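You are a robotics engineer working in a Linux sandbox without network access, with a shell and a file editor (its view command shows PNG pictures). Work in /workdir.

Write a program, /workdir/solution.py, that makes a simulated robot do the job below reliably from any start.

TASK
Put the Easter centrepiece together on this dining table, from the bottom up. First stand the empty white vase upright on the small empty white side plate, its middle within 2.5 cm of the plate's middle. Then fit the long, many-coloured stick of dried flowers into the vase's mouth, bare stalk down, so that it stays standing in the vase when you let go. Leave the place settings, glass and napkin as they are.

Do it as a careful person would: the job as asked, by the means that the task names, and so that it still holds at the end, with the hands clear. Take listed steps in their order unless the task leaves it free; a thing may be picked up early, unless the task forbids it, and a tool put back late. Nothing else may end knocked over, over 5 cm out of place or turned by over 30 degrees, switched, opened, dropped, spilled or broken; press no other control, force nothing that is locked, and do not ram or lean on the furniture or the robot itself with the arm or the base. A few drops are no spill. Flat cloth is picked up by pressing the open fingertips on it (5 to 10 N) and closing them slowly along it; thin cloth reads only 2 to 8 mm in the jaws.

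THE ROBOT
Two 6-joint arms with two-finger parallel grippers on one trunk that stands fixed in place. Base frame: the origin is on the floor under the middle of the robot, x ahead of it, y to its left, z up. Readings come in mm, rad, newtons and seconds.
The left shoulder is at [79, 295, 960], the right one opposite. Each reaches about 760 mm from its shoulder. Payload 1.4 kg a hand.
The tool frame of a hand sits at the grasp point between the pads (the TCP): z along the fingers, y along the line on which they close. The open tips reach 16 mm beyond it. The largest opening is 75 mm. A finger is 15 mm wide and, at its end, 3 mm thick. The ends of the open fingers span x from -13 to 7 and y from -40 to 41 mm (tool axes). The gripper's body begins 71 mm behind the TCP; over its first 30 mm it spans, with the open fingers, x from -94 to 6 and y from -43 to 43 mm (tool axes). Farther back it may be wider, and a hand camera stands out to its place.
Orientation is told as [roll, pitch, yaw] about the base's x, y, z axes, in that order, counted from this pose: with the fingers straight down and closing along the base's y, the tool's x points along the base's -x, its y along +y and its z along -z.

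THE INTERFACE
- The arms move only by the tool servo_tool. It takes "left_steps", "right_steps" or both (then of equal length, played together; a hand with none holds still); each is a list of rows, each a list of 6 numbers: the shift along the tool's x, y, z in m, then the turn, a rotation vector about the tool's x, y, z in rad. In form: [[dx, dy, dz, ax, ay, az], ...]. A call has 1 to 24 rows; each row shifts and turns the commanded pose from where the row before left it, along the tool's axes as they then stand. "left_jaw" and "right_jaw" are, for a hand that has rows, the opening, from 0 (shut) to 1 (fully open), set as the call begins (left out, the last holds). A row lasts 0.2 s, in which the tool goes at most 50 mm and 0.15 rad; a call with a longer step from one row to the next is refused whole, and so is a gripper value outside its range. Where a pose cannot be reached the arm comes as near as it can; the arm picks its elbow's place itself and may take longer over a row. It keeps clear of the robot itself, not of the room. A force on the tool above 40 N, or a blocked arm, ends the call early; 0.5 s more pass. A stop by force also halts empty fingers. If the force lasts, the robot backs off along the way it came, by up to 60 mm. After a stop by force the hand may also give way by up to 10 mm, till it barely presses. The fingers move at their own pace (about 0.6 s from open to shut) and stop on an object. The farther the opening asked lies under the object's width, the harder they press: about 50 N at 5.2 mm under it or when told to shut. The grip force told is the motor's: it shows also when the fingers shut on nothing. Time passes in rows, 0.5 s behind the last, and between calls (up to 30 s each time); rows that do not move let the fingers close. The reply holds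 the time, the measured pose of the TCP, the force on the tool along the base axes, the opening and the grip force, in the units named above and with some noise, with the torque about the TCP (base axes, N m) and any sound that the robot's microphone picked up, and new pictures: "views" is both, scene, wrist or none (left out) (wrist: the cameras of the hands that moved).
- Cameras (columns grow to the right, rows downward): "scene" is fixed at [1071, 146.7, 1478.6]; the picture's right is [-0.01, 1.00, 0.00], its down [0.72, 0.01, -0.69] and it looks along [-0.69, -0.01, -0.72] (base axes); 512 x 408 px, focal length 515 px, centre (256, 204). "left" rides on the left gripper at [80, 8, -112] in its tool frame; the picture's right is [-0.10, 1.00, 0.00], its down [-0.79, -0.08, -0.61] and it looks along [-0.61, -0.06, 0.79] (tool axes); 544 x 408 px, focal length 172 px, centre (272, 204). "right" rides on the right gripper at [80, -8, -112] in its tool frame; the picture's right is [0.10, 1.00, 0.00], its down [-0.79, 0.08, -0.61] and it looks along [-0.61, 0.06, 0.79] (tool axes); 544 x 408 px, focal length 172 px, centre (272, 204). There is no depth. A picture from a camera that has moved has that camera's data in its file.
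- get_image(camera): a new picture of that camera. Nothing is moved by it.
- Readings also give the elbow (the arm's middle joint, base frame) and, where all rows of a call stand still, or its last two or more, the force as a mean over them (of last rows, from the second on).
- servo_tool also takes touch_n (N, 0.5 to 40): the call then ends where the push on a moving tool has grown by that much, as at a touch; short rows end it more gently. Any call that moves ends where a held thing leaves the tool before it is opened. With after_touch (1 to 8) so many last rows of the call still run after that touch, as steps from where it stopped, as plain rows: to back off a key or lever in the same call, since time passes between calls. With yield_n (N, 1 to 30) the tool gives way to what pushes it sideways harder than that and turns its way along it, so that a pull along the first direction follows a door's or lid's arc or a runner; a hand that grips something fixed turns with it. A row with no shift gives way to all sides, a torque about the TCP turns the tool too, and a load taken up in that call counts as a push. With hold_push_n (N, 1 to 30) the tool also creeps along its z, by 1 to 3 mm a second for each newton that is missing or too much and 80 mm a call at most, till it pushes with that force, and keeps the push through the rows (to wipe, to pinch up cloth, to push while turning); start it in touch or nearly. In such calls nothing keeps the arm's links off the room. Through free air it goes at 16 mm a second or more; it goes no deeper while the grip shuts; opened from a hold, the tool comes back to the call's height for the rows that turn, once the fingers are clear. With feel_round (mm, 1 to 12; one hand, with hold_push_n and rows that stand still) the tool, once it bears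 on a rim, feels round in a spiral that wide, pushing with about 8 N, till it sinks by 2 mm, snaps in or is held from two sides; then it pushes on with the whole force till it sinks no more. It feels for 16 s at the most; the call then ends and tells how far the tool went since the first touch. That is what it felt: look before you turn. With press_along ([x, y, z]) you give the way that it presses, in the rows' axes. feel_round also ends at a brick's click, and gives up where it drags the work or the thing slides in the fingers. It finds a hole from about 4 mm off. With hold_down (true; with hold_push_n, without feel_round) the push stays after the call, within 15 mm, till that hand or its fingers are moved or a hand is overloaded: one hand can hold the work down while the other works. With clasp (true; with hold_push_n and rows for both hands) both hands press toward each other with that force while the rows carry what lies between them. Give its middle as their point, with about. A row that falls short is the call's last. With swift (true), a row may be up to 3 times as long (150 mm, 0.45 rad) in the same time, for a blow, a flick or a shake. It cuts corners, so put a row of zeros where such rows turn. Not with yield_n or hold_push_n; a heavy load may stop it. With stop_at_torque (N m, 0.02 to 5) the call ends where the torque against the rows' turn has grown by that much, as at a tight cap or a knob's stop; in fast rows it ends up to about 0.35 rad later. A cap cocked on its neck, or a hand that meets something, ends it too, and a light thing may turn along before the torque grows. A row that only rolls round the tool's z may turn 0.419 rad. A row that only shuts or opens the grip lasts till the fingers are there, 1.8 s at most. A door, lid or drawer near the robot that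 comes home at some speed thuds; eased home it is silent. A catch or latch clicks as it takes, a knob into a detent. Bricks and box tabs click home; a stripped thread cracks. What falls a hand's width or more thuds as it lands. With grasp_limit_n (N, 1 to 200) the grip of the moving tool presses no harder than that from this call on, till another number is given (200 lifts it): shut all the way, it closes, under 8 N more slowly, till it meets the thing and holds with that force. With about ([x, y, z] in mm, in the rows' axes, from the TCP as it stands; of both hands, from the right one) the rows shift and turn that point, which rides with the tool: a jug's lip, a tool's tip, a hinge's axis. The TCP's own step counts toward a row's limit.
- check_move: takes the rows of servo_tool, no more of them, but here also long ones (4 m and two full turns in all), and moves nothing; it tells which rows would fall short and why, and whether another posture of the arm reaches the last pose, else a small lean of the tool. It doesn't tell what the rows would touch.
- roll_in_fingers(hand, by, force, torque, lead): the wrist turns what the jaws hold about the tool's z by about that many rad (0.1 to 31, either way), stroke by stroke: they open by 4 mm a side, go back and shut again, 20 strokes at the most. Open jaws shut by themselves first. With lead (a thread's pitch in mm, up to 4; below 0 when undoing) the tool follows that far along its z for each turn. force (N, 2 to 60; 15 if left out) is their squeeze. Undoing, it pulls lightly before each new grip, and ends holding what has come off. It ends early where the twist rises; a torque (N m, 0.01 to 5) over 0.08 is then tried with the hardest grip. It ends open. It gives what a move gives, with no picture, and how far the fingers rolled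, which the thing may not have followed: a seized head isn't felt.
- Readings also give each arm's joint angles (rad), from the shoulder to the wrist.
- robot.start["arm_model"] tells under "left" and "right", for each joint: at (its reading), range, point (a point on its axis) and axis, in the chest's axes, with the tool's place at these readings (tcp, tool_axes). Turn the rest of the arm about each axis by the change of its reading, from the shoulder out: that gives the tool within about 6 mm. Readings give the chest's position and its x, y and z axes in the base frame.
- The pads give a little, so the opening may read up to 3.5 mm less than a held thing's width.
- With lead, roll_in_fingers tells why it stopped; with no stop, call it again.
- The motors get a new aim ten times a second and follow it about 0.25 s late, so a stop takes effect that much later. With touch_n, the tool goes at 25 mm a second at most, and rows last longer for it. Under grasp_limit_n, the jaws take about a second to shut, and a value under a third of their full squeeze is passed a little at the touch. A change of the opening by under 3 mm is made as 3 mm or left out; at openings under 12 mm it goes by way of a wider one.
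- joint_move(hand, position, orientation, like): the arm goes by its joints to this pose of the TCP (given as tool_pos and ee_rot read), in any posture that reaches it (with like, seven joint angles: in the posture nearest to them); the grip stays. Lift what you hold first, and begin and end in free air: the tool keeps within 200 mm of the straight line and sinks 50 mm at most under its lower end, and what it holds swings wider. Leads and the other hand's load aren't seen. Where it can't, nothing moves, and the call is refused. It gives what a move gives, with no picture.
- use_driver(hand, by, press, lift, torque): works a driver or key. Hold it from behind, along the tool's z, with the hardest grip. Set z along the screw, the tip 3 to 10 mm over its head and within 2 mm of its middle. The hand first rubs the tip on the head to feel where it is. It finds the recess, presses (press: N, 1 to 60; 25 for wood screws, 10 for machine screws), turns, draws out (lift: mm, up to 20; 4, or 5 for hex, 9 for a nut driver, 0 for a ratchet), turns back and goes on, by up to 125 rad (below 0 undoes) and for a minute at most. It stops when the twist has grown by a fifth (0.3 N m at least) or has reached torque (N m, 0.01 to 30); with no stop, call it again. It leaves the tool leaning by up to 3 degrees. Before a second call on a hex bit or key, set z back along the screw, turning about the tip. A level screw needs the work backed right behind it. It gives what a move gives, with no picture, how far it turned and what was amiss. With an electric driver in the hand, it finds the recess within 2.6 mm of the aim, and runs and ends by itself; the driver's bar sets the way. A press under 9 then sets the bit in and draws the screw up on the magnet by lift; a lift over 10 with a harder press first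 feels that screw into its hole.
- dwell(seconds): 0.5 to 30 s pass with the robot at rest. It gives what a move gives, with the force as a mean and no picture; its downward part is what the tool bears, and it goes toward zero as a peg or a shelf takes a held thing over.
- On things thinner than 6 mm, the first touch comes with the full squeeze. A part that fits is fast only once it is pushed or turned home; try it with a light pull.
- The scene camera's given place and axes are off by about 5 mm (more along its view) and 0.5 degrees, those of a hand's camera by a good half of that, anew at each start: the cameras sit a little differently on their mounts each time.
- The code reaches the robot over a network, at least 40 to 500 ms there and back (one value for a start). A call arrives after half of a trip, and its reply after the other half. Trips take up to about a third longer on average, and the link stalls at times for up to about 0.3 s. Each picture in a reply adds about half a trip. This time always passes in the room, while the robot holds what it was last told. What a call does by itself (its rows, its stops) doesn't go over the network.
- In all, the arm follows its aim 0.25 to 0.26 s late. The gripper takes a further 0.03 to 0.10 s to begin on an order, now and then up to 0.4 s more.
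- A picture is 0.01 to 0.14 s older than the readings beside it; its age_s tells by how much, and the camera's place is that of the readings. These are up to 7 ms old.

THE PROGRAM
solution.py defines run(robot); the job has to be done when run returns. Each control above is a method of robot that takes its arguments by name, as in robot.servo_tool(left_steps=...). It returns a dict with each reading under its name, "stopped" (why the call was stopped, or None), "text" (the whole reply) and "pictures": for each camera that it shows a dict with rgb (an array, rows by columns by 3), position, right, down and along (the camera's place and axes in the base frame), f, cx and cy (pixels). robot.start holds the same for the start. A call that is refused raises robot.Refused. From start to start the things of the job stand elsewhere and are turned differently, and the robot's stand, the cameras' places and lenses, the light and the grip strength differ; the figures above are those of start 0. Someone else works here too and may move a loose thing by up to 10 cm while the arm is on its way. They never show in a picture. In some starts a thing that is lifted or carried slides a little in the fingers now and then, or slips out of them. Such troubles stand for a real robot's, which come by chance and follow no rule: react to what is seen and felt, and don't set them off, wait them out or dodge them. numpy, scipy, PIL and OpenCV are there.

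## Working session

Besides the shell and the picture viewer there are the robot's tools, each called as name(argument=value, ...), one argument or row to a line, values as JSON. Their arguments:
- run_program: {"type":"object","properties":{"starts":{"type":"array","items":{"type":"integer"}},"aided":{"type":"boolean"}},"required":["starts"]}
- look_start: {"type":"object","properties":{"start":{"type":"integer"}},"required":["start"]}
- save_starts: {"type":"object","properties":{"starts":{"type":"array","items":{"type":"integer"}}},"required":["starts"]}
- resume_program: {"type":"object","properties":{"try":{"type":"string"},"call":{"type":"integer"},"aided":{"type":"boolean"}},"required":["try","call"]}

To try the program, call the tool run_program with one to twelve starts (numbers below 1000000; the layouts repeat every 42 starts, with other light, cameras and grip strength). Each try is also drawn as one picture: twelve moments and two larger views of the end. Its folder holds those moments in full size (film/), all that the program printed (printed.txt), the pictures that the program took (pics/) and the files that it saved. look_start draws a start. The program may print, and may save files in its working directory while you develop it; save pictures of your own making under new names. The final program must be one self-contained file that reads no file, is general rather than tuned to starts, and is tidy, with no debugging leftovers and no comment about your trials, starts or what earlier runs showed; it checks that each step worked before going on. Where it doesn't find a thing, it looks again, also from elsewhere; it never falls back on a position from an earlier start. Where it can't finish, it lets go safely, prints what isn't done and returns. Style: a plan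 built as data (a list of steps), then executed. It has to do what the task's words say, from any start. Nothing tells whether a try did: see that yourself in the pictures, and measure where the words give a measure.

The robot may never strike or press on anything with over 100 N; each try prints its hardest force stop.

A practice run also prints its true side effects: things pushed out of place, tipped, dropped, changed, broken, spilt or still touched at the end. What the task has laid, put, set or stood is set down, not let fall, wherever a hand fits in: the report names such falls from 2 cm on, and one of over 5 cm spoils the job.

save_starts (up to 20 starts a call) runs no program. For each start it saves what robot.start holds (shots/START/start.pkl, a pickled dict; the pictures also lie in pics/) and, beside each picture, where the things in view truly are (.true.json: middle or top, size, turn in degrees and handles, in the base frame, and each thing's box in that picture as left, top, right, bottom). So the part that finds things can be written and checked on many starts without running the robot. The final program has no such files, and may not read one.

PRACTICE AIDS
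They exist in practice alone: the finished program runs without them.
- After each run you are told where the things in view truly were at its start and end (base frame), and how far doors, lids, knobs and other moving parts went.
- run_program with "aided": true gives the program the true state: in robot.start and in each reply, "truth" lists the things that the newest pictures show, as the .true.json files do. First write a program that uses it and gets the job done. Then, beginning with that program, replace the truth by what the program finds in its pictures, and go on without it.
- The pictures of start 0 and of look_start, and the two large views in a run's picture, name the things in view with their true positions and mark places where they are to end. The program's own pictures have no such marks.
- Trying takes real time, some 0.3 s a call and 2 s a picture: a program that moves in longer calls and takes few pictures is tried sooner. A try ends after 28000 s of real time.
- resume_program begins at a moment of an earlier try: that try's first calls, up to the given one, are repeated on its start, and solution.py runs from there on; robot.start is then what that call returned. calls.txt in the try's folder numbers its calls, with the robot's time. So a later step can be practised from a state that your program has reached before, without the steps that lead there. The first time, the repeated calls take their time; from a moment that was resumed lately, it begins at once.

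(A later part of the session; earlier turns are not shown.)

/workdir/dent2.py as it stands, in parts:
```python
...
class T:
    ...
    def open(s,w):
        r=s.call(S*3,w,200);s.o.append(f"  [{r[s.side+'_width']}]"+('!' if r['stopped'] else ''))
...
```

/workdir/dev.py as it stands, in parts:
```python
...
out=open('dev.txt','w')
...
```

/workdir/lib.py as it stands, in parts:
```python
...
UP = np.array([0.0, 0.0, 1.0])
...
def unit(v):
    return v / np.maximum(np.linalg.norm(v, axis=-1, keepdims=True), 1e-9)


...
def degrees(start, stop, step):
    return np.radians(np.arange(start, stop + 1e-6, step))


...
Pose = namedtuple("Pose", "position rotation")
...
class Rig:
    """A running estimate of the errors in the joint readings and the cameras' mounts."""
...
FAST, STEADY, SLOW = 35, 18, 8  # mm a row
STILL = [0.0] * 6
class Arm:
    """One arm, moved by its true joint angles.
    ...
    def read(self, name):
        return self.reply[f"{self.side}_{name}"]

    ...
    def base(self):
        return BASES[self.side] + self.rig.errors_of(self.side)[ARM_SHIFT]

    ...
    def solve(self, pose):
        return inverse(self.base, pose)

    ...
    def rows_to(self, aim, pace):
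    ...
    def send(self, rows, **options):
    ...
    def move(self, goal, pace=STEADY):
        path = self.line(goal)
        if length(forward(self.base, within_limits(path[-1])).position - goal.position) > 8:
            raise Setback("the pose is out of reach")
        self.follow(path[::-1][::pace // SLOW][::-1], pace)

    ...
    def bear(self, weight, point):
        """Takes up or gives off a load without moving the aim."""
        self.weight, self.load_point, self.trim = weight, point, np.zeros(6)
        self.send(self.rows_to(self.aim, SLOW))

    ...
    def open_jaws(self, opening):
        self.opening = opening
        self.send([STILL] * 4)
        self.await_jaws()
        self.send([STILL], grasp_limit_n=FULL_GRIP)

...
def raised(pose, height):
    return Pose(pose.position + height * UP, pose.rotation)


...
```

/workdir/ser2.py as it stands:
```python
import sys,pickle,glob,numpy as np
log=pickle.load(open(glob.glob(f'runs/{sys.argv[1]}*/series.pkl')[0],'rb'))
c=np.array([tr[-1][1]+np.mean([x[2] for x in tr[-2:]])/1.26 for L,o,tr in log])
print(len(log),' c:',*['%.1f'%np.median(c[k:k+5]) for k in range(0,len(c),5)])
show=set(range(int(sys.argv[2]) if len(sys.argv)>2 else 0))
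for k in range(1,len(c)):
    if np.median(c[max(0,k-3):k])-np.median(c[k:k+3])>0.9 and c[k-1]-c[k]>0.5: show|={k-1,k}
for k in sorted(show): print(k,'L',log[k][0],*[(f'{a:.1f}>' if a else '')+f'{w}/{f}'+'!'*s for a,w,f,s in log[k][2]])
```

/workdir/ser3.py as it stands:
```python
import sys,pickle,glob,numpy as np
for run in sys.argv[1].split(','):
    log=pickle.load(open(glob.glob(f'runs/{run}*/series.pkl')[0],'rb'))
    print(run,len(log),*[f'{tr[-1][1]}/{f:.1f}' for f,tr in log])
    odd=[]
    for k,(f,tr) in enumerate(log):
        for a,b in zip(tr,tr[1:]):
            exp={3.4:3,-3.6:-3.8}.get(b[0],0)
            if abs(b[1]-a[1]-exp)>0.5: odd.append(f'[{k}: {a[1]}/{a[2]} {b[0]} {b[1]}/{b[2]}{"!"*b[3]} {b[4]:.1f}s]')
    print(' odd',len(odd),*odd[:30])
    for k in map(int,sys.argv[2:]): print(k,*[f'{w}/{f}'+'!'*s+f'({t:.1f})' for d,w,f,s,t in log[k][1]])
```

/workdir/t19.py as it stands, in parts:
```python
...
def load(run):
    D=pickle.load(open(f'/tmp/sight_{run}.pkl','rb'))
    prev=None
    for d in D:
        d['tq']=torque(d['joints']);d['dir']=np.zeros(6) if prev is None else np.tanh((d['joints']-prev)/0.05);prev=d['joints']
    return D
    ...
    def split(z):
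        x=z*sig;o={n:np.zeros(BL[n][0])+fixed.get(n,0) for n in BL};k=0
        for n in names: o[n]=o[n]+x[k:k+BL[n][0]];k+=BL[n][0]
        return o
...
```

```bash
cd /workdir && cat > t53.py <<'E'
import pickle,glob,sys,numpy as np
from scipy.spatial.transform import Rotation
FD=np.diag([-1,1,-1.])
for d in sorted(glob.glob('runs/0*/log.pkl')):
    name=d.split('/')[1]
    if int(name[:3])<int(sys.argv[1]): continue
    L=pickle.load(open(d,'rb'))
    for i,(n,k,r) in enumerate(L):
        for s in('left','right'):
            if s+'_steps' in k and k.get('grasp_limit_n',200)<50:
                R=Rotation.from_euler('xyz',r[s+'_ee_rot']).as_matrix()@FD
                p=L[i-1][2];dp=np.array(r[s+'_tool_pos'])-p[s+'_tool_pos']
                zs=[L[j][2][s+'_tool_pos'][2] for j in range(i-5,i)]
                nx=[L[j][2] for j in range(i,min(i+3,len(L)))]
                print(name[:3],name[9:],f"#{n} L{k['grasp_limit_n']} roll{np.degrees(np.arcsin(R[2,1])):4.0f} lean{np.degrees(np.arcsin(R[2,0])):4.0f} o{p[s+'_width']:.0f} z",*['%.1f'%(z-zs[-1]) for z in zs[1:-1]],'| dz %.1f dy %.1f'%(dp[2],dp@R[:,1]),'dt %.1f'%(r['clock']-p['clock']),*[f"{x[s+'_width']}/{x[s+'_finger_force']}" for x in nx])
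E
python3 t53.py 44
```

```text
075 11 #39 L1.0 roll -20 lean  20 o48 z 38.5 31.1 -4.5 | dz 2.9 dy -1.8 dt 3.0 24.5/4.2 24.5/4.2 24.5/4.3
075 11 #63 L2.5 roll  10 lean   8 o48 z 34.0 -4.1 -3.1 | dz 0.2 dy 0.3 dt 3.0 26.2/4.6 26.2/4.8 26.2/4.3
075 3 #65 L1.0 roll -18 lean  19 o48 z 32.0 -1.5 -0.8 | dz 1.2 dy -1.7 dt 3.0 29.1/0.7 29.1/0.9 29.1/1.1
075 3 #87 L1.0 roll -18 lean  10 o48 z 38.2 28.5 -2.7 | dz -1.5 dy -1.5 dt 3.7 25.0/4.8 24.9/4.3 24.9/38.3
075 3 #108 L1.0 roll -19 lean   1 o48 z 36.5 23.2 -3.6 | dz 3.2 dy -2.9 dt 3.7 21.0/5.0 21.0/4.7 24.3/1.4
075 3 #135 L1.0 roll -19 lean   1 o48 z 41.6 30.1 -3.2 | dz 2.5 dy -2.7 dt 3.1 25.2/2.1 25.2/2.6 25.2/2.6
075 3 #157 L1.0 roll -18 lean -18 o48 z 34.9 23.7 -2.2 | dz 2.3 dy -0.6 dt 3.3 26.1/2.3 26.1/2.0 26.1/2.1
075 3 #178 L2.5 roll  -9 lean -19 o48 z 32.1 23.5 -3.8 | dz 6.2 dy -1.3 dt 3.0 26.4/2.8 26.4/3.1 26.4/2.6
075 3 #202 L2.5 roll  -8 lean -18 o48 z 35.6 24.0 -2.7 | dz 0.2 dy 0.2 dt 2.9 28.3/5.6 28.3/5.8 28.3/5.6
075 6 #63 L1.0 roll -22 lean  11 o47 z 41.0 30.8 -3.8 | dz 1.0 dy -1.3 dt 3.6 24.3/5.9 21.3/4.2 21.3/4.4
075 6 #94 L1.0 roll   7 lean  -6 o48 z 39.4 29.2 -3.8 | dz 0.5 dy -0.0 dt 2.7 32.1/1.2 32.1/1.4 32.1/0.6
075 6 #116 L1.0 roll -21 lean  -8 o48 z 30.2 24.1 -6.2 | dz 2.1 dy -1.5 dt 2.9 24.9/3.9 24.9/3.8 24.9/4.6
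075 6 #138 L2.5 roll  -1 lean -36 o48 z 37.9 29.6 -4.5 | dz -0.1 dy 0.2 dt 2.7 29.1/4.8 29.1/4.3 28.8/4.4
075 9 #39 L1.0 roll -20 lean  17 o48 z 32.7 -1.2 9.9 | dz -1.3 dy 2.8 dt 3.0 25.9/3.8 25.9/3.5 25.9/3.6
075 9 #62 L2.5 roll  11 lean  11 o48 z 43.0 32.0 -5.7 | dz -1.1 dy -0.1 dt 3.0 25.9/4.9 25.9/5.8 25.9/4.5
076 3 #66 L2.5 roll -19 lean  19 o48 z 31.9 -0.5 10.0 | dz -0.7 dy 0.9 dt 3.1 25.7/2.8 25.6/2.8 25.6/2.4
076 3 #89 L2.5 roll  -7 lean -29 o48 z 34.0 -0.8 7.0 | dz -0.4 dy 0.1 dt 3.0 26.0/5.6 26.1/5.7 26.1/6.1
076 6 #64 L2.5 roll -23 lean  10 o48 z -1.0 8.3 0.3 | dz -2.5 dy -0.0 dt 3.2 24.0/4.8 24.0/4.2 24.0/4.1
076 6 #87 L2.5 roll  -2 lean -27 o48 z 38.1 -0.4 11.2 | dz 0.0 dy 0.6 dt 2.9 26.7/4.4 26.7/4.4 26.7/4.5
077 200 #42 L2.5 roll -16 lean  24 o48 z 32.5 0.0 12.0 | dz -1.0 dy -0.3 dt 3.7 24.1/4.0 24.4/4.9 27.7/1.5
077 200 #66 L2.5 roll  -6 lean  23 o48 z -0.3 11.3 2.3 | dz -0.3 dy -0.0 dt 3.5 23.0/4.0 23.0/3.6 23.0/4.1
077 200 #89 L2.5 roll   2 lean -16 o48 z 30.1 -3.1 8.9 | dz -2.1 dy 0.8 dt 3.0 29.8/3.3 29.8/3.3 29.8/3.8
077 201 #42 L2.5 roll -25 lean  17 o48 z -0.7 7.9 0.9 | dz -1.7 dy 0.5 dt 3.0 25.5/2.1 25.5/2.7 25.5/2.0
077 201 #65 L2.5 roll   4 lean  -0 o48 z 33.4 -0.3 9.0 | dz 0.0 dy -0.6 dt 2.8 30.8/1.5 26.0/4.6 26.0/4.3
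077 202 #46 L2.5 roll   0 lean  19 o48 z 30.0 -1.0 12.8 | dz -0.3 dy 0.9 dt 2.9 25.8/5.3 25.8/5.3 25.8/5.4
077 202 #69 L2.5 roll  -2 lean -12 o48 z 29.5 -2.6 8.1 | dz -2.2 dy 1.8 dt 2.9 29.0/1.3 29.0/1.5 34.0/0.1
077 202 #74 L2.5 roll  -2 lean -12 o34 z -0.1 0.0 0.0 | dz 0.0 dy 0.1 dt 2.2 28.6/2.2 28.6/2.2 28.6/1.6
077 203 #64 L2.5 roll -13 lean  19 o48 z 32.7 -0.7 13.3 | dz -1.0 dy 0.6 dt 3.0 27.0/4.2 27.0/4.4 27.0/3.1
077 203 #87 L2.5 roll  -3 lean -11 o48 z 32.7 -2.9 9.5 | dz -2.7 dy 1.9 dt 3.1 29.1/2.3 29.1/1.8 34.1/0.0
077 203 #92 L2.5 roll  -3 lean -11 o34 z 0.1 0.0 0.0 | dz 0.2 dy -0.0 dt 2.2 27.9/3.2 27.9/3.6 27.9/2.7
077 204 #41 L2.5 roll -21 lean  14 o48 z 31.3 -0.7 8.8 | dz -2.6 dy 1.6 dt 3.0 26.1/2.5 26.1/3.1 26.1/2.6
077 204 #65 L2.5 roll  10 lean  14 o48 z 32.4 -2.4 5.8 | dz -2.5 dy -0.9 dt 3.0 25.0/6.1 25.0/6.0 25.0/4.9
077 205 #40 L2.5 roll -24 lean  17 o48 z 29.5 -0.7 11.9 | dz -1.4 dy 1.3 dt 3.6 23.4/6.5 23.5/6.3 23.5/6.9
077 205 #63 L2.5 roll   4 lean  12 o48 z 35.3 -1.0 14.3 | dz -0.2 dy -0.5 dt 3.6 25.4/5.1 25.4/5.2 25.4/4.3
077 206 #41 L2.5 roll  -3 lean -11 o48 z 32.4 -2.5 8.9 | dz -2.3 dy 1.4 dt 3.4 26.8/4.8 26.8/5.3 26.8/4.8
077 206 #64 L2.5 roll   2 lean   2 o48 z 34.9 -3.9 12.3 | dz -3.2 dy -1.0 dt 3.3 25.6/6.2 25.6/5.8 25.6/5.9
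077 208 #40 L2.5 roll -19 lean  19 o48 z -0.3 8.2 1.8 | dz -2.4 dy 1.2 dt 3.5 23.4/5.8 23.4/5.2 26.6/1.4
077 208 #77 L2.5 roll -10 lean -30 o48 z 30.4 -1.7 8.1 | dz -2.6 dy 0.7 dt 3.2 22.5/3.7 22.5/4.0 22.5/4.1
086 200 #41 L2.5 roll  -6 lean  24 o48 z 32.7 -2.0 10.9 | dz -3.4 dy 1.7 dt 3.2 25.9/5.5 26.0/6.1 26.0/6.0
086 200 #65 L2.5 roll  -8 lean -16 o48 z -0.9 9.2 2.9 | dz 0.1 dy -0.1 dt 3.1 26.0/4.4 26.0/4.9 26.0/4.8
086 200 #92 L2.5 roll  -8 lean -16 o48 z -1.9 9.9 2.8 | dz -1.3 dy 0.9 dt 3.3 26.0/4.5 26.0/4.7 26.0/4.7
086 208 #41 L2.5 roll -19 lean  18 o48 z 31.9 -0.1 9.6 | dz -1.5 dy -0.2 dt 3.2 27.4/1.6 27.4/2.0 27.4/1.6
086 208 #65 L2.5 roll   9 lean  20 o48 z 32.1 -1.8 6.3 | dz -3.1 dy -0.7 dt 3.0 26.1/5.4 26.1/5.7 26.3/5.5
086 209 #39 L2.5 roll -20 lean  19 o48 z 32.0 -0.2 10.5 | dz -1.5 dy -0.8 dt 3.5 21.8/0.4 20.2/4.9 20.2/5.2
086 209 #63 L2.5 roll  20 lean   9 o48 z 31.4 -0.1 7.6 | dz -1.8 dy -0.3 dt 3.5 21.1/5.1 21.1/4.8 21.1/5.4
086 210 #41 L2.5 roll -21 lean  19 o48 z 32.8 -1.1 12.6 | dz -1.8 dy 1.4 dt 3.0 25.4/2.4 25.4/2.1 25.4/2.2
086 210 #65 L2.5 roll  -1 lean -20 o48 z -3.1 10.8 -1.6 | dz 0.6 dy -0.6 dt 3.0 26.2/5.1 26.2/4.7 26.2/5.2
086 211 #42 L2.5 roll -11 lean  18 o48 z 31.8 -2.4 8.9 | dz -3.3 dy 1.4 dt 3.0 25.9/4.8 25.9/5.1 25.9/5.1
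086 211 #66 L2.5 roll   2 lean  12 o48 z 32.2 -4.3 9.2 | dz -2.5 dy -1.8 dt 3.7 25.4/4.9 25.4/4.8 25.4/5.1
086 212 #40 L2.5 roll -18 lean  22 o48 z 33.1 -0.4 11.9 | dz -2.8 dy 0.9 dt 3.0 27.0/1.4 27.0/1.5 27.0/2.1
086 212 #63 L2.5 roll  -6 lean -16 o48 z 33.5 -3.0 10.7 | dz -3.4 dy 1.1 dt 3.0 26.0/4.7 26.0/4.9 26.0/5.5
086 212 #86 L2.5 roll   4 lean -16 o48 z -3.1 10.7 2.2 | dz -2.9 dy 1.3 dt 3.0 25.8/5.7 25.8/6.8 25.8/6.2
086 213 #94 L2.5 roll -19 lean  20 o48 z 25.7 -0.5 5.2 | dz -1.8 dy -0.1 dt 3.5 22.5/4.7 22.5/5.1 22.5/4.5
086 213 #118 L2.5 roll  -7 lean -29 o48 z -0.5 3.5 -0.1 | dz -1.1 dy -1.5 dt 3.3 23.9/5.7 23.9/5.1 23.9/5.1
086 213 #146 L2.5 roll  -8 lean -19 o48 z -0.7 6.3 -0.4 | dz -1.7 dy -1.1 dt 3.4 21.0/15.0 18.5/3.4 18.6/6.1
086 216 #46 L2.5 roll -23 lean  10 o48 z 31.1 -1.4 10.6 | dz 0.1 dy -0.4 dt 3.2 25.4/2.8 25.4/2.0 25.4/2.6
086 216 #71 L2.5 roll  -2 lean -27 o48 z 5.8 -4.4 -3.9 | dz -4.3 dy 0.5 dt 3.4 29.4/1.7 29.4/1.4 34.3/0.0
086 216 #76 L2.5 roll  -2 lean -27 o34 z -0.2 0.0 0.0 | dz 0.1 dy -0.2 dt 2.1 28.1/3.6 28.1/3.6 28.1/3.3
```

```bash
cd /workdir && for r in 059 060; do cat runs/${r}_*/dent.txt | sed -e 's/0.0@1>//g' -e 's/\[[0-9.]*\] //g' -e 's/   */  /g'; done
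```

```text
  PX 20.1
  28.1/1.3,27.9/0.9,27.9/0.7  25.5/2.9,25.5/3.1,25.5/2.6  27.8/1.2,27.8/0.7,27.8/1.0  27.9/1.3,27.9/0.7,27.9/1.0  25.5/2.9,25.5/3.6,25.5/2.9  27.0/2.3,27.0/1.7,27.0/1.7  28.2/0.7,28.2/0.7,28.2/1.0  27.4/0.9,27.4/1.5,27.4/1.6  PX 24.3
  28.6/0.4,24.4/5.1,24.4/5.2  27.0/2.7,26.8/1.3,26.8/1.4  27.1/1.1,27.1/1.7,27.1/1.4  28.3/0.7,28.3/1.0,28.3/0.7  26.2/5.2,25.9/2.9,25.9/2.9  27.1/1.9,27.1/1.9,27.1/0.9  27.6/11.6,25.8/2.6,25.8/3.2  25.1/6.7,24.6/5.1,24.6/5.5  PX 23.2
  26.8/1.7,26.8/1.3,26.8/2.1  27.1/1.4,27.1/1.6,27.1/1.3  28.3/0.9,28.3/0.5,28.3/1.1  27.4/1.6,27.4/1.8,27.4/1.8  27.1/1.3,26.8/1.1,26.8/1.4  24.6/6.1,24.4/5.0,24.4/5.0  26.4/4.4,25.9/2.1,25.9/2.9  25.6/3.2,25.6/3.4,25.6/3.5  PX 23.8
  27.8/1.2,27.8/1.0,27.8/1.0  27.1/1.7,27.1/1.7,27.1/2.1  28.3/0.5,28.3/1.2,28.3/0.1  28.5/0.7,28.5/0.8,28.5/0.6  27.8/0.7,27.8/0.8,27.8/1.4  27.9/1.0,27.9/1.1,27.9/1.2  27.1/1.8,27.1/2.0,27.1/0.9  27.4/1.7,27.4/1.2,27.4/1.2  PX 24.8
  27.6/1.3,27.6/1.2,27.6/1.3  28.6/0.1,24.3/4.7,24.3/5.7  27.4/1.3,27.4/1.1,27.4/1.4  28.6/0.9,24.4/5.6,24.4/5.2  28.6/0.7,23.6/1.9,22.1/5.1  25.2/1.5,25.2/1.2,25.2/1.1  24.8/2.1,24.8/1.5,24.8/2.4  24.1/7.5,23.6/3.7,23.6/3.5  PX 21.4
  25.6/0.7,25.6/0.8,25.6/1.2  26.8/0.6,22.1/3.9,22.1/4.9  25.2/1.2,25.2/1.4,25.2/1.7  24.4/1.8,24.4/1.9,24.4/1.5  24.8/1.7,24.8/1.6,24.8/1.6  25.1/0.8,25.1/1.5,25.1/1.3  25.3/1.0,25.3/1.3,25.3/1.4  22.6/7.1,22.2/5.2,22.2/5.5  PX 22.3
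  24.6/1.7,24.6/2.1,24.6/1.6  24.9/1.4,24.9/1.2,24.9/1.2  25.9/0.0,20.8/14.7,20.4/5.3  26.8/0.8,26.7/1.4,26.7/1.5  27.9/0.6,22.3/1.5,22.3/1.3  22.6/0.6,22.6/1.2,22.6/0.5  21.4/3.1,13.9/0.0,0.0/11.8!  0.0/0.1,0.0/0.0,0.0/0.0  PX 8.7
  0.0/42.6,0.0/42.6,0.0/42.5  0.0/41.7,0.0/42.0,0.0/42.0  0.0/25.1,0.0/25.7,0.0/25.4  0.0/10.5,0.0/10.1,0.0/10.3  0.0/8.4,0.0/8.4,0.0/9.2  0.0/10.5,0.0/10.0,0.0/10.7  0.0/18.1,0.0/17.9,0.0/18.0  0.0/3.2,0.0/3.6,0.0/3.3  PX 11.2
  PX 42.4
  27.0/3.2,27.0/2.9,27.0/2.9  29.2/1.2,29.2/1.0,29.2/0.9  29.4/0.3,29.4/1.3,29.4/0.9  26.5/3.6,26.5/3.5,26.5/3.8  28.7/1.2,28.9/1.8,28.9/1.6  29.1/1.4,29.1/0.7,29.1/1.3  29.2/1.3,29.2/1.1,29.2/1.0  29.4/1.1,29.4/0.7,29.4/0.8  PX 42.0
  28.7/1.4,28.7/0.8,28.7/1.6  28.9/0.5,29.1/1.3,29.1/1.5  29.1/1.1,29.2/1.2,29.2/1.2  27.0/3.0,27.0/2.7,27.0/3.2  27.0/2.8,27.0/3.0,27.0/3.3  30.3/0.3,26.7/3.2,26.7/3.6  28.9/1.0,28.9/1.1,28.9/2.3  30.1/0.9,27.5/7.9,25.5/5.6  PX 41.5
  28.1/7.0,27.2/2.8,27.2/2.3  29.4/0.7,29.4/1.0,29.4/1.3  29.6/0.8,29.6/0.8,29.6/1.1  28.7/0.8,28.7/1.4,28.7/1.6  29.9/0.6,29.9/0.3,29.9/0.5  26.9/3.7,26.9/3.1,26.9/3.0  26.5/3.4,26.5/3.5,26.5/3.8  28.7/1.2,28.7/1.7,28.7/2.0  PX 41.8
  29.1/1.1,29.1/1.4,29.1/1.5  29.2/0.7,29.2/0.9,29.2/1.1  28.6/1.1,28.6/1.5,28.6/1.4  28.7/1.3,28.9/1.3,28.9/2.0  26.9/3.4,26.9/3.1,26.9/3.2  26.9/2.9,26.9/3.0,26.9/3.2  29.9/1.0,29.9/0.1,29.9/0.8  30.1/0.7,30.1/0.4,30.1/0.3  PX 41.7
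  30.3/0.7,25.2/5.7,24.8/4.0  29.1/0.7,24.7/5.0,24.7/4.5  27.9/1.4,27.9/1.3,27.9/1.0  28.1/0.8,28.1/0.7,28.1/1.1  28.2/0.4,28.2/0.2,28.2/0.5  27.5/1.5,27.5/1.8,27.5/1.4  27.0/7.2,26.2/3.0,26.2/2.2  27.0/9.4,25.7/3.1,25.7/3.8  PX 39.7
  27.9/1.1,27.9/0.9,27.9/1.2  28.1/0.6,28.1/0.7,28.1/1.1  28.2/0.6,28.2/0.9,28.2/1.3  27.5/1.2,27.5/1.5,27.5/1.4  27.7/1.1,27.7/1.7,27.7/1.4  27.9/1.0,27.9/1.1,27.9/0.9  28.1/0.4,28.1/0.8,28.1/1.3  27.0/9.3,25.8/3.0,25.8/3.1  PX 39.0
  27.9/1.3,27.9/1.1,27.9/0.7  26.4/6.6,25.7/3.2,25.7/3.0  24.5/5.3,24.3/5.6,24.3/5.2  27.5/1.2,27.5/1.7,27.5/1.6  27.9/1.4,27.9/1.2,27.9/1.4  28.9/0.4,28.1/0.9,28.1/0.0  28.2/1.0,26.5/1.4,26.7/1.5  27.0/1.2,27.0/1.9,27.0/1.5  PX 37.3
  27.4/1.6,27.4/1.2,27.4/1.4  27.5/1.0,27.5/0.6,27.5/1.2  27.9/1.3,27.9/1.5,27.9/1.0  27.2/1.1,27.2/1.4,27.2/1.4  27.4/1.1,27.4/1.2,27.4/1.1  26.9/6.7,26.0/2.6,26.0/2.9  27.7/13.2,25.7/3.7,25.7/3.7  27.0/1.6,27.0/1.5,27.0/1.6  PX 37.8
```

```bash
cd /workdir && python3 ser3.py 073,074 | cut -c1-1500; python3 ser2.py 067 | cut -c1-300; python3 ser2.py 068 | cut -c1-300; for f in band.py track.py cyc.py; do echo "== $f"; head -c 500 $f; done
```

```text
073 43 32.9/0.1 32.9/0.1 32.9/0.1 32.9/0.0 32.9/0.1 32.9/0.0 32.9/0.1 32.9/0.0 32.9/0.1 32.9/0.1 32.9/0.1 32.9/0.0 32.9/0.0 32.9/0.1 32.9/0.1 32.9/0.1 32.9/0.0 32.9/0.1 32.9/0.0 32.9/0.1 32.9/0.1 32.9/0.1 32.9/0.0 32.9/0.0 32.9/0.1 32.9/0.1 32.9/0.1 32.9/0.0 32.9/0.0 32.9/0.1 32.9/0.0 32.9/0.0 32.9/0.0 32.9/0.1 32.9/0.0 32.9/0.0 32.9/0.0 32.9/0.1 32.9/0.1 26.6/2.0 26.4/1.7 21.9/2.1 20.6/0.0
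 odd 524 [0: 32.9/0.1 3.4 36.8/0.1 1.6s] [0: 32.9/0.1 3.4 36.8/0.0 1.6s] [0: 32.9/0.2 3.4 36.8/0.1 1.6s] [0: 32.9/0.0 3.4 36.8/0.0 1.5s] [0: 32.9/0.1 3.4 36.8/0.0 1.0s] [0: 32.9/0.0 3.4 36.8/0.1 1.5s] [0: 32.9/0.0 3.4 36.8/0.0 1.5s] [0: 32.9/0.1 3.4 36.8/0.0 1.5s] [0: 32.9/0.0 3.4 36.8/0.1 1.0s] [0: 32.9/0.0 3.4 36.8/0.1 1.5s] [0: 32.9/0.1 3.4 36.8/0.1 1.6s] [0: 32.9/0.0 3.4 36.8/0.0 1.5s] [0: 32.9/0.2 3.4 36.8/0.0 1.6s] [1: 32.9/0.1 3.4 36.8/0.1 1.6s] [1: 32.9/0.1 3.4 36.8/0.1 1.1s] [1: 32.9/0.0 3.4 36.8/0.1 1.6s] [1: 32.9/0.1 3.4 36.8/0.0 1.1s] [1: 32.9/0.1 3.4 36.8/0.1 1.6s] [1: 32.9/0.0 3.4 36.8/0.1 1.6s] [1: 32.9/0.1 3.4 36.8/0.1 1.5s] [1: 32.9/0.0 3.4 36.8/0.0 1.6s] [1: 32.9/0.1 3.4 36.8/0.2 1.0s] [1: 32.9/0.0 3.4 36.8/0.1 1.6s] [1: 32.9/0.1 3.4 36.8/0.1 1.5s] [1: 32.9/0.0 3.4 36.8/0.0 1.1s] [1: 32.9/0.0 3.4 36.8/0.1 1.5s] [2: 32.9/0.1 3.4 36.8/0.0 1.6s] [2: 32.9/0.1 3.4 36.8/0.0 1.5s] [2: 32.9/0.1 3.4 36.8/0.1 1.6s] [2: 32.9/0.0 3.4 36.8/0.1 1.5s]
074 50 28.6/2.0 27.2/2.9 27.4/2.7 27.2/2.8 27.4/2.6 32.3/0.2 26.9/2.6 25.7/1.8 29.8/0.0 30.8/0.1 30.8/0.0 30.8/0.1 30.8/0.0 30.8/0.1 30.8/0.1 30.8/0.1 30.8/0.1 30.8/0.1 30.8/0.0 30.8/0.0 30.8/0.1 30.8/0.1 29.8/0.1 29.8/0.1 26.7/0.0 22.4/2.0 29.6/0.0 28.6/0.1 28.6/0.0 21.1/3.3 30.1/0.1 33.2/0.0 33.2/0.0 28.1/0.0 28.1/0.0 23.0/1.7 29.1/0.1 29.1/0.0 29.1/0.1 28.1/0.0 28.1/0.0 22.6/1.7 21.6/3.2 31.6/0.1 22.4/0.9 32.5/0.1 23.3/0.5 27.4/0.0 31.1/0.1 30.1/0.1
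 odd 418 [0: 34.2/0.1 -3.6 28.7/2.7 1.0s] [1: 33.0/0.1 -3.6 28.6/1.1! 1.6s] [1: 28.6/1.6 3.4 32.5/0.1 0.9s] [1: 31.6/0.1 -3.6 29.2/0.0 1.5s] [1: 29.2/0.0 3.4 32.8/0.0 1.1s] [2: 32.5/0.0 -3.6 27.4/2.9 0.9s] [3: 31.5/0.2 3.4 35.4/0.1 1.0s] [3: 32.0/0.1 -3.6 27.2/2.2! 1.6s] [4: 32.5/0.1 -3.6 27.4/2.5 1.5s] [5: 35.4/0.0 -3.6 32.3/0.0 1.0s] [5: 35.4/0.0 -3.6 32.3/0.1 1.5s] [5: 35.4/0.0 -3.6 32.3/0.0 1.0s] [5: 35.4/0.0 -3.6 32.3/0.1 0.9s] [5: 35.4/0.0 -3.6 32.3/0.1 0.9s] [5: 35.4/0.0 -3.6 32.3/0.1 0.9s] [5: 35.4/0.1 -3.6 32.3/0.0 0.9s] [5: 35.4/0.0 -3.6 32.3/0.1 0.9s] [5: 35.4/0.0 -3.6 32.3/0.0 1.4s] [5: 35.4/0.1 -3.6 32.3/0.1 1.4s] [5: 35.4/0.1 -3.6 32.3/0.1 1.4s] [5: 35.4/0.0 -3.6 32.3/0.0 1.4s] [5: 35.4/0.2 -3.6 32.3/0.2 1.4s] [6: 35.4/0.0 -3.6 32.3/0.1 1.5s] [6: 35.4/0.1 -3.6 32.3/0.0 0.9s] [6: 35.4/0.0 -3.6 32.3/0.0 0.9s] [6: 35.4/0.0 -3.6 32.3/0.1 0.9s] [6: 35.4/0.1 -3.6 32.3/0.0 0.9s] [6: 35.4/0.1 -3.6 32.3/0.1 0.9s] [6: 35.4/0.0 -3.6 32.5/0.0 1.3s] [6: 29.8/0.7 3.4 33.7/0.1 1.5s]
31  c: 41.0 46.1 54.1 63.2 63.1 71.1 75.1
6 L 200 49.0/0.1 47.2>46.1/0.0 44.3>46.1/0.0 44.3>46.1/0.0 44.3>46.1/0.0 44.3>46.1/0.1
7 L 7.5 49.0/0.0 47.2>47.9/0.1 46.1>46.9/0.1 45.1>44.0/0.1 42.2>44.0/0.0 42.2>44.0/0.0
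19 L 7.5 66.0/0.1 64.2>63.1/0.1 61.3>63.1/0.1 61.3>63.1/0.0 61.3>63.1/0.1 61.3>63.1/0.1
20 L 200 67.0/0.1 65.2>63.9/0.1 62.1>61.0/0.0 59.2>58.0/0.0 56.2>55.1/0.0 53.3>55.1/0.1
95  c: 27.9 27.8 27.2 27.4 27.6 27.7 27.1 27.0 28.1 26.9 27.9 27.3 24.1 24.0 24.2 24.1 24.5 23.4 20.9
1 L 200 34.2/0.0 32.1>31.3/0.5 31.3/0.7
2 L 200 37.2/0.0 35.1>34.3/0.0 32.2>31.5/0.1 29.4>29.1/0.0 27.0>26.4/0.7 26.4/0.7
5 L 200 33.7/0.1 31.6>30.6/0.0 28.5>27.7/0.5 27.7/0.4
6 L 200 31.6/0.1 29.5>28.7/0.1 26.6>25.8/1.3 25.8/1.0
9 L 200 33.2/0.1 31.1>30.3/0.0 28.2>27.4/0.5 27.4/0.5
10 L 200 32.3/0.0 30.2>29.2/0.1 27.1>26.4/1.0 26.4/1.2
33 L 200 33.3/0.0 31.2>30.3/0.1 28.2>27.4/1.0 27.4/0.4
34 L 200 32.5/0.1 30.4>29.4/0.0 27.3>26.5/0.5 26.5/0.8
42 L 200 33.7/0.1 31.6>30.8/0.0 28.7>27.9/0.7 27.9/0.6
43 L 200 32.8/0.1 30.7>29.8/0.1 27.7>26.9/0.6 26.9/0.8
44 L 200 33.8/0.1 31.7>30.9/0.1 28.8>28.1/0.5 28.1/0.0 26.0>24.5/3.2 24.5/2.8
59 L 200 30.9/0.0 28.8>28.1/0.3 28.1/0.5
60 L 200 32.0/0.1 29.9>29.1/0.0 27.0>26.2/1.2 26.2/1.2
61 L 200 31.3/0.0 29.2>28.2/0.2 26.1>26.2/0.1 24.1>23.1/1.1 23.1/1.0
65 L 200 30.9/0.1 28.8>27.9/0.1 25.8>25.0/0.5 25.0/0.9
66 L 200 29.1/0.0 27.0>26.0/0.0 23.9>23.1/0.9 23.1/1.1
85 L 200 29.1/0.1 27.0>26.0/0.1 23.9>23.1/1.2 23.1/1.2
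86 L 200 28.2/0.1 26.1>25.2/0.1 23.1>22.4/1.5 22.4/1.1
87 L 200 29.6/0.1 27.5>26.5/0.1 24.4>23.6/0.4 23.6/1.1
88 L 200 27.5/0.0 25.4>24.7/0.2 22.6>22.3/0.1 20.2>19.6/1.8 19.6/1.6
== band.py
import numpy as np
S=[[0.]*6]
def run(robot):
    out=open('dent.txt','w');rng=np.random.default_rng(1)
    def call(rows,w=None,lim=None):
        k={}
        if w is not None:k['left_jaw']=w/75
        if lim is not None:k['grasp_limit_n']=lim
        r=robot.servo_tool(left_steps=rows,**k);return r['left_width'],r['left_finger_force'],r['clock']
    for c in range(26):
        call(S*4,40+3*rng.random());call(S,None,200)
        call(S*6,0.0,2.5 if c%4 else 1.0);a=[call(S) for _ in range(2)]== track.py
import sys,glob,pickle
from lib import *
def replay(run,side='left'):
    run=glob.glob('runs/'+run+'*')[0];LOG=pickle.load(open(run+'/log.pkl','rb'))
    rp=lambda r:Pose(np.array(r[side+'_tool_pos'],float),Rotation.from_euler('xyz',r[side+'_ee_rot']).as_matrix()@FINGERS_DOWN)
    c=rp(LOG[0][2]);out=[]
    for n,k,r in LOG:
        rows=k.get(side+'_steps')
        if rows is None: continue
        for row in rows: c=Pose(c.position+c.rotation@np.array(row[:3])*1000,c.rotation@spin(row[3:]))
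 == cyc.py
"""grip test: close, lift, hold, lower, open; logs width/force and the stick's place against the hand"""
import sys;sys.path.insert(0,"/workdir")
import numpy as np
from devlib import *
S=[[0.]*6]
def cycles(robot,mode,n,lim=2.5,heights=(7,14,21,28,35,42)):
    h=H(robot,'left');h.report=lambda tag='':None
    p0=h.p.copy();R0=h.R.copy();out=open('cyc.txt','w')
    def call(**k):
        r=robot.servo_tool(**k);h.last=r
        if r['stopped']: h.sync();o.append('<stop>')
        return r
    de
```

```bash
cd /workdir && for r in 004 005 006 007 008 011 015 016 018 019 021 023 025 026 027 028 029 030 031 032 033 034 035 036 037 038 039 040 041 043 047 048 049 050 051 052 053 054; do d=$(ls -d runs/${r}_*|head -1); echo "= $r $(wc -l < $d/solution.py) $(grep -v '^import\|^from' $d/solution.py | tail -n 6 | tr '\n' ';' | sed 's/  */ /g' | tail -c 230)"; done
```

```text
= 004 19 ,-45,-3),jaw=1,tag='up'); r=L.go([450,70,1000],deg(0,-10,-30),jaw=1,views='both',tag='over'); print(r.get('truth')); print(robot.check_move(left_steps=[[0,0,-0.1,0,0,0],[-0.5,0,0,0,0,0]])); pickle.dump(L.log,open('log.pkl','wb'));
= 005 24  print(L.last['text']); L.sync(); L.go(L.p,still=3,tag='still'); L.go(L.p,jaw=0.5,still=4,views='both',tag='open'); L.go(L.p+[-15,0,70],step=15,views='both',tag='up'); pickle.dump(L.log,open('log.pkl','wb'));
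= 006 58 aw=1,still=5,views='both',tag='open');print(T(L,'dried flower palm'),T(L,'vase')); L.go(L.p-90*L.R[:,2],step=15,still=5,views='both',tag='away');print(T(L,'dried flower palm'),T(L,'vase')); pickle.dump(L.log,open('log.pkl','wb'));
= 007 14 p {f}');print(T(L,'dried flower palm')); if f<14:; L.go(L.p+[0,0,40],step=10,views='both',tag='lift');print(T(L,'dried flower palm')); L.go(L.p-[0,0,40],step=10,tag='down'); L.go(L.p,jaw=0.7,still=3); print(L.last['text'][-400:]);
= 008 13 3,4,4,2,4.5,2,5,2):; r=L.go(L.p,jaw=0,still=8,grasp_limit_n=f,tag=f'grip {f}'); if f<3.5:; L.go(L.p+[0,0,50],step=25,views='wrist',tag='lift');print(T(L,'dried flower palm')); L.go(L.p-[0,0,50],step=15); L.go(L.p,jaw=0.7,still=3);
= 011 51 _init=Setback.__init__;def init(s,*a): _init(s,*a);say(' SETBACK',*a);Setback.__init__=init;def run(robot):; try: lib.run(Spy(robot)); finally: pickle.dump(LOG,open('log.pkl','wb'));
= 015 19 0],step=18,views='scene',tag='lift');print(T(L)); L.go(L.p,still=10,views='scene');print(T(L)); L.go(L.p-[0,0,100],step=18);L.go(L.p-[0,0,40],step=8); for w in (25,24,23,22,21,20,19):; jaws(34,200,1);jaws(w,200,3); jaws(52,200,1);
= 016 12 ,lim);b=jaws(w,lim);o.append(f'{b[0]}/{np.mean([b[1]]+[jaws(w,lim,1)[1] for _ in range(1)]):.1f}'+('' if abs(a[0]-b[0])<0.3 else f'({a[0]})')); if b[1]<1 or b[0]<23: print(w,lim,*o,'CRUSHED');return; print(w,lim,*o); jaws(52,200);
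= 018 11  for h,d in ((40,0),(70,5),(100,15),(130,30)):; r=L.go(p+[0,0,h]+d*u,step=15,views='scene');print(T(L)); if r['stopped']: break; L.go(L.p,jaw=0.6,still=1,grasp_limit_n=200);print(T(L)); L.go(L.p,still=5,views='scene');print(T(L));
= 019 8 =robot.servo_tool(left_steps=rows,left_jaw=0); print(r['clock'],r['left_tool_pos'],r['left_width'],r['left_finger_force'],r['stopped'],[(t['centre'],t['yaw'],t['tilt'],t['foot_top_z']) for t in r['truth'] if 'palm' in t['name']]);
= 021 3 def run(robot):; r=robot.servo_tool(left_steps=[[0]*6],right_steps=[[0]*6],views='both'); print(r['text']);
= 023 61 _init=Setback.__init__;def init(s,*a): _init(s,*a);say(' SETBACK',*a);Setback.__init__=init;def run(robot):; try: lib.run(Spy(robot)); finally: pickle.dump(LOG,open('log.pkl','wb'));pickle.dump(LOOKS,open('looks.pkl','wb'));
= 025 61 _init=Setback.__init__;def init(s,*a): _init(s,*a);say(' SETBACK',*a);Setback.__init__=init;def run(robot):; try: lib.run(Spy(robot)); finally: pickle.dump(LOG,open('log.pkl','wb'));pickle.dump(LOOKS,open('looks.pkl','wb'));
= 026 4 def run(robot):; print(robot.start['left_width'],robot.start['left_finger_force']);
= 027 9  print(tag,r['clock'],r['left_tool_pos'],r['left_width'],r['left_finger_force'],r['left_contact_force'],r['stopped'],t and t[0]);def run(robot):; print(L[80]); r=robot.servo_tool(**L[80],views='wrist');show(80,r);print(r['text']);
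= 028 10 or k in range(3): show('still',robot.servo_tool(left_steps=[[0.]*6],left_jaw=0.0)); for row in L[80]['left_steps']+L[81]['left_steps']:; for k in range(4): show('up',robot.servo_tool(left_steps=[[x/4 for x in row]],left_jaw=0.0));
= 029 14 2['left_finger_force']);return r2['left_width']; w=robot.start['left_width']; jaw(w-0.5);jaw(w-0.3);jaw(w-0.6);jaw(w);jaw(w+1); for d in (0.5,1.0,2.0):; jaw(w+6);w1=jaw(0,6,grasp_limit_n=1.5);jaw(w1+6);jaw(w1-d,6,grasp_limit_n=4);
= 030 3 def run(robot): cyc.cycles(robot,cyc.limit(2.5),10);
= 031 3 def run(robot): cyc.cycles(robot,cyc.stepped(4.8,open('close.txt','w')),10);
= 032 3 def run(robot): cyc.cycles(robot,cyc.bounded(5.0,4.5,open('close.txt','w')),10,step=9);
= 033 9 ); for lim,aim in ((1.5,27),(2.5,26),(2.5,27.5),(3.5,26),(3.5,27.5),(4.5,28.4),(4.5,26.5),(4.5,28.4),(200,28.4),(200,27.5)):; t.ask(34,2,more=0);t.ask(aim,4,lim,2);t.ask(44,more=0);t.pic(); t.ask(0,6,1.5);t.ask(44,more=0);t.pic();
= 034 6 =dent.T(robot);t.ask(27.3,2);t.pic();t.ask(27.3,4,5,2);t.ask(27.3,4,8,2);t.ask(27.3,4,200,2);t.pic();t.ask(44,more=0);t.pic(); for d in (0.0,0.6,1.2,1.8):; w,f=t.ask(0,6,2.5);t.ask(w+d,2);t.ask(w+d,4,7,2);t.ask(44,more=0);t.pic();
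= 035 9 5,86):; k=dict(L[n]);k['left_jaw']=27.3/75; r=robot.servo_tool(**k);t=[x for x in r.get('truth',[]) if 'palm' in x['name']][0]; print(n,r['left_width'],r['left_finger_force'],r['stopped'],r['left_tool_pos'],t['centre'],t['tilt']);
= 036 3 def run(robot): cyc.cycles(robot,0.8,14);
= 037 3 def run(robot): cyc.cycles(robot,'again',14);
= 038 3 def run(robot): cyc.cycles(robot,'hold',20);
= 039 3 def run(robot): cyc.cycles(robot,'base',20);
= 040 13 f f<3: break; t.ask(38,3,more=0); if d is not None: t.ask(w+d,3); for n in (4,1):; r=robot.servo_tool(left_steps=dent.S*n,grasp_limit_n=4.5);t.o.append(f"L4.5>{r['left_width']}/{r['left_finger_force']}"); t.ask(44,more=0);t.pic();
= 041 11  w,f=t.ask(0,6,1); for lim in lims:; if f>4: break; w,f=t.ask(0,3,lim); t.ask(w+0.7,2,more=0); t.ask(44,more=0);t.pic();
= 043 61 _init=Setback.__init__;def init(s,*a): _init(s,*a);say(' SETBACK',*a);Setback.__init__=init;def run(robot):; try: lib.run(Spy(robot)); finally: pickle.dump(LOG,open('log.pkl','wb'));pickle.dump(LOOKS,open('looks.pkl','wb'));
= 047 3 def run(robot):; s=robot.start; print({k:s[k] for k in ('clock','left_width','left_finger_force','left_contact_force','left_tool_pos')});
= 048 3 def run(robot):; s=robot.start; print({k:s[k] for k in ('clock','left_width','left_finger_force','left_contact_force','left_tool_pos')});
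= 049 3 def run(robot):; s=robot.start; print({k:s[k] for k in ('clock','left_width','left_finger_force','left_contact_force','left_tool_pos')});
= 050 3 def run(robot):; s=robot.start; print({k:s[k] for k in ('clock','left_width','left_finger_force','left_contact_force','left_tool_pos')});
= 051 3 def run(robot):; s=robot.start; print({k:s[k] for k in ('clock','left_width','left_finger_force','left_contact_force','left_tool_pos')});
= 052 3 def run(robot):; s=robot.start; print({k:s[k] for k in ('clock','left_width','left_finger_force','left_contact_force','left_tool_pos')});
= 053 3 def run(robot):; s=robot.start; print({k:s[k] for k in ('clock','left_width','left_finger_force','left_contact_force','left_tool_pos')});
= 054 3 def run(robot):; s=robot.start; print({k:s[k] for k in ('clock','left_width','left_finger_force','left_contact_force','left_tool_pos')});
```

```bash
cd /workdir && cat > wedge.py <<'E'
import sys;sys.path.insert(0,'/workdir')
from lib import *
class Fake:
    def __init__(s,r):
        s.r=r;s.start=r.servo_tool(left_steps=[STILL],right_steps=[STILL],views='both');s.stops=0
    def servo_tool(s,**k):
        rep=s.r.servo_tool(**k)
        return rep
def setup(robot,side='left'):
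    f=Fake(robot);arm=Arm(f,side,Rig());arm.opening=arm.ordered=48.0
    return f,arm
def wedge(robot,targets,forces=(3,6,9),pics=False):
    f,arm=setup(robot);base=arm.goal;out=open('dent.txt','w');z0=base.position[2]
    y=base.rotation[:,1];back=unit(UP-y*y[2])
    def st(): return f"z{arm.read('tool_pos')[2]-z0:.1f} {arm.read('width')}/{arm.read('finger_force')}"
    def tr():
        if not pics: return ''
        r=robot.servo_tool(left_steps=[STILL],views='both');t=[x for x in r.get('truth',[]) if 'palm' in x['name']]
        return str(t and (t[0]['centre'],t[0]['yaw'],t[0]['tilt']))
    for w in targets:
        o=[f'{w}:']
        try:
            arm.opening=34.0;arm.send([STILL]*2);o.append(st())
            arm.move(Pose(base.position+27*back,base.rotation),SLOW)
            arm.opening=w;arm.send([STILL]*2);o.append(st()+tr())
            arm.move(base,SLOW);o.append(st())
            for F in forces: arm.bear(-F,np.array([0,0,10.]));o.append(f'F{F} '+st())
            o.append(tr())
            arm.bear(0,np.zeros(3));o.append('F0 '+st())
            arm.move(raised(base,25),SLOW);o.append('up '+st()+tr())
            arm.move(raised(base,2),SLOW)
        except Setback as e: o.append('STOP '+str(e)[:60]+st());arm.bear(0,np.zeros(3))
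        try: arm.open_jaws(48.0);arm.move(base,SLOW)
        except Setback as e: o.append('STOP2')
        print(*o,sep=' | ',file=out);out.flush()
E
cat > solution.py <<'E'
import sys;sys.path.insert(0,"/workdir")
from wedge import *
def run(robot): wedge(robot,[27.5,27,26.5,26,25.5],pics=True)
E
grep -n "VASE_WEIGHT\|STICK_" src/a_head.py src/c_vision.py | head -20; sed -n 36,42p runs/086_start209/calls.txt | cut -c1-150
```

```text
src/a_head.py:21:VASE_WEIGHT = 2.8
src/a_head.py:23:STICK_LENGTH, STICK_RADIUS, STICK_BALANCE = 358.0, 15.5, 205.0
src/a_head.py:25:STICK_BANDS = (("straw", 0, 113, 4.5), ("purple", 113, 179, 11.7), ("magenta", 179, 212, 11.7),
src/c_vision.py:152:    end_on = 0.7 * ramp(dot(unit(to_eye - STICK_BALANCE * along), along), 0.5, 0.75)[..., None] * (along[:, 2:, None] > 0.5)
src/c_vision.py:154:    for name, start, end, radius in STICK_BANDS:
src/c_vision.py:269:    return Stick(vector(x[..., 0], x[..., 1], TABLE + STICK_RADIUS) - STICK_BALANCE * along, along)
src/c_vision.py:274:    for name, start, end, _ in STICK_BANDS[1:4]:
src/c_vision.py:275:        places = view.on_level(tinted_pixels(view, name, 25), TABLE + 1.5 * STICK_RADIUS)
src/c_vision.py:277:        seeds.append(np.c_[(places[index] + (STICK_BALANCE - (start + end) / 2) * heading(angle))[:, :2], angle])
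src/c_vision.py:292:    seeds = np.c_[offset[:, None] * way, ((VASE_BORE - STICK_RADIUS - offset) / VASE_HEIGHT)[:, None] * way]
36 99.5 s servo_tool
37 101.3 s servo_tool
38 103.0 s servo_tool
39 106.5 s servo_tool
40 107.8 s servo_tool
41 108.7 s servo_tool
42 109.9 s servo_tool
```

resume_program(
  try="086_start209",
  call=38,
  aided=true,
)

```text
start 209: the program ran to its end; ended at 219 s after 86 calls; force stops 0; side effects: easter palm broken; picture: runs/087_start209/film.png
truly, at the start (base frame, mm): vase middle [716.0, 181.0, 820.0], turned -70.0 degrees; side plate middle [559.0, -64.0, 768.0], turned 135.0 degrees; dried flower palm middle [500.0, 12.0, 775.0], turned -135.0 degrees; soup spoon middle [277.0, 223.0, 766.0], turned -42.0 degrees; tall glass middle [423.0, 76.0, 828.0], turned 135.0 degrees; folded daffodil napkin middle [444.0, 45.0, 837.0], turned -133.0 degrees; soup plate middle [452.0, 322.0, 784.0], turned 126.0 degrees; boiled egg half middle [466.0, 309.0, 777.0], turned 39.0 degrees; glass charger plate middle [453.0, 325.0, 770.0], turned -154.0 degrees; sausage slice middle [457.0, 353.0, 773.0], turned 135.0 degrees
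truly, at the end (base frame, mm): vase middle [562.0, -67.0, 824.0], turned -72.0 degrees; side plate middle [559.0, -64.0, 768.0], turned 135.0 degrees; dried flower palm middle [490.0, 0.0, 775.0], turned -134.0 degrees; folded daffodil napkin middle [444.0, 45.0, 837.0], turned -133.0 degrees; tall glass middle [423.0, 76.0, 828.0], turned 135.0 degrees; boiled egg half middle [466.0, 309.0, 777.0], turned 39.0 degrees; soup spoon middle [277.0, 223.0, 766.0], turned -42.0 degrees; soup plate middle [452.0, 322.0, 784.0], turned 126.0 degrees; glass charger plate middle [453.0, 325.0, 770.0], turned -154.0 degrees; sausage slice middle [457.0, 353.0, 773.0], turned 135.0 degrees; fork middle [753.0, -262.0, 766.0], turned 137.0 degrees; sausage slice middle [865.0, -57.0, 773.0], turned 135.0 degrees; glass charger plate middle [863.0, -85.0, 770.0], turned 118.0 degrees; soup plate middle [864.0, -84.0, 784.0], turned -70.0 degrees; boiled egg half middle [877.0, -100.0, 777.0], turned 43.0 degrees; fork middle [561.0, 498.0, 766.0], turned -48.0 degrees
```

```bash
cd /workdir && cat runs/087_start209/dent.txt
```

```text
27.5: | z0.1 33.6/0.1 | z16.3 27.6/0.0([494.0, 15.0, 776.0], -133.0, 0) | z3.7 27.4/0.1 | F3 z-4.1 27.4/0.0 | F6 z-5.6 27.1/0.1 | F9 z-6.5 26.9/0.0 | ([500.0, 9.0, 775.0], -133.0, 3) | F0 z-3.5 27.4/0.3 | up z15.5 27.4/0.0([495.0, 8.0, 775.0], -136.0, 3)
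27: | z-2.3 34.3/0.1 | z15.9 27.4/0.0([492.0, 10.0, 775.0], -133.0, 3) | z-3.0 26.6/0.1 | F3 z-4.6 26.6/0.1 | F6 z-5.8 26.4/0.1 | F9 z-6.3 26.4/0.0 | ([496.0, 5.0, 775.0], -135.0, 4) | F0 z-3.5 26.6/0.3 | up z15.9 26.6/0.0([493.0, 6.0, 775.0], -136.0, 3)
26.5: | z-0.6 33.6/0.1 | z16.1 26.6/0.0([489.0, 8.0, 775.0], -134.0, 3) | z1.4 26.6/0.0 | F3 z-4.3 26.6/0.1 | F6 z-5.5 26.4/0.2 | F9 z-6.2 26.4/0.1 | ([494.0, 4.0, 775.0], -136.0, 3) | F0 z-3.4 26.6/0.5 | up z14.7 26.6/0.1([493.0, 4.0, 775.0], -137.0, 3)
26: | z-2.1 33.6/0.0 | z16.2 25.7/0.0([490.0, 6.0, 775.0], -134.0, 3) | z2.9 25.7/0.0 | F3 z-3.9 25.9/1.6 | F6 z-5.4 25.4/0.0 | F9 z-6.6 25.4/0.1 | ([495.0, 2.0, 775.0], -137.0, 4) | F0 z-3.5 25.7/0.1 | up z18.6 25.7/0.0([491.0, 3.0, 775.0], -137.0, 3)
25.5: | z-2.3 33.6/0.0 | z15.8 25.7/0.1([488.0, 5.0, 775.0], -135.0, 3) | z2.9 25.9/0.7 | F3 z-4.5 25.9/0.4 | F6 z-5.7 25.7/0.0 | F9 z-6.4 25.4/0.0 | ([493.0, 1.0, 775.0], -136.0, 4) | F0 z-3.5 25.7/0.4 | up z16.2 25.7/0.1([489.0, 2.0, 775.0], -137.0, 3)
```

```bash
cd /workdir && cat >> wedge.py <<'E'
def wedge2(robot,targets,force=6,pics=False,pace=1.0):
    f,arm=setup(robot);base=arm.goal;out=open('dent.txt','w');z0=base.position[2]
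    y=base.rotation[:,1];back=unit(UP-y*y[2])
    def st(): return f"z{arm.read('tool_pos')[2]-z0:.1f} y{(arm.read('tool_pos')-base.position)@y:.1f} {arm.read('width')}/{arm.read('finger_force')}"
    def tr():
        if not pics: return ''
        r=robot.servo_tool(left_steps=[STILL],views='both');t=[x for x in r.get('truth',[]) if 'palm' in x['name']]
        return str(t and (t[0]['centre'],t[0]['yaw'],t[0]['tilt']))
    for w in targets:
        o=[f'{w}:']
        try:
            arm.move(Pose(base.position+35*back,base.rotation),SLOW)
            arm.opening=w;arm.send([STILL]*2);o.append(st()+tr())
            rows=[]
            for h in np.arange(34,-0.1,-pace): rows+=arm.rows_to(arm.solve(Pose(base.position+h*back,base.rotation)),2*pace)
            arm.load_point=np.array([0,0,10.]);arm.weight=-force;rows+=arm.rows_to(arm.aim,pace)
            for k in range(0,len(rows),6): arm.send(rows[k:k+6]);o.append(st())
            o.append(tr())
            arm.bear(0,np.zeros(3));o.append('F0 '+st())
            arm.move(raised(base,30),SLOW);o.append('up '+st()+tr())
            arm.move(raised(base,4),SLOW)
        except Setback as e: o.append('STOP '+str(e)[:60]+st());arm.bear(0,np.zeros(3))
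        try: arm.open_jaws(48.0);arm.move(base,SLOW)
        except Setback as e: o.append('STOP2')
        print(*o,sep=' | ',file=out);out.flush()
E
cat > solution.py <<'E'
import sys;sys.path.insert(0,"/workdir")
from wedge import *
def run(robot): wedge2(robot,[27.5,27,26.5],pics=True)
E
```

```text
(no output)
```

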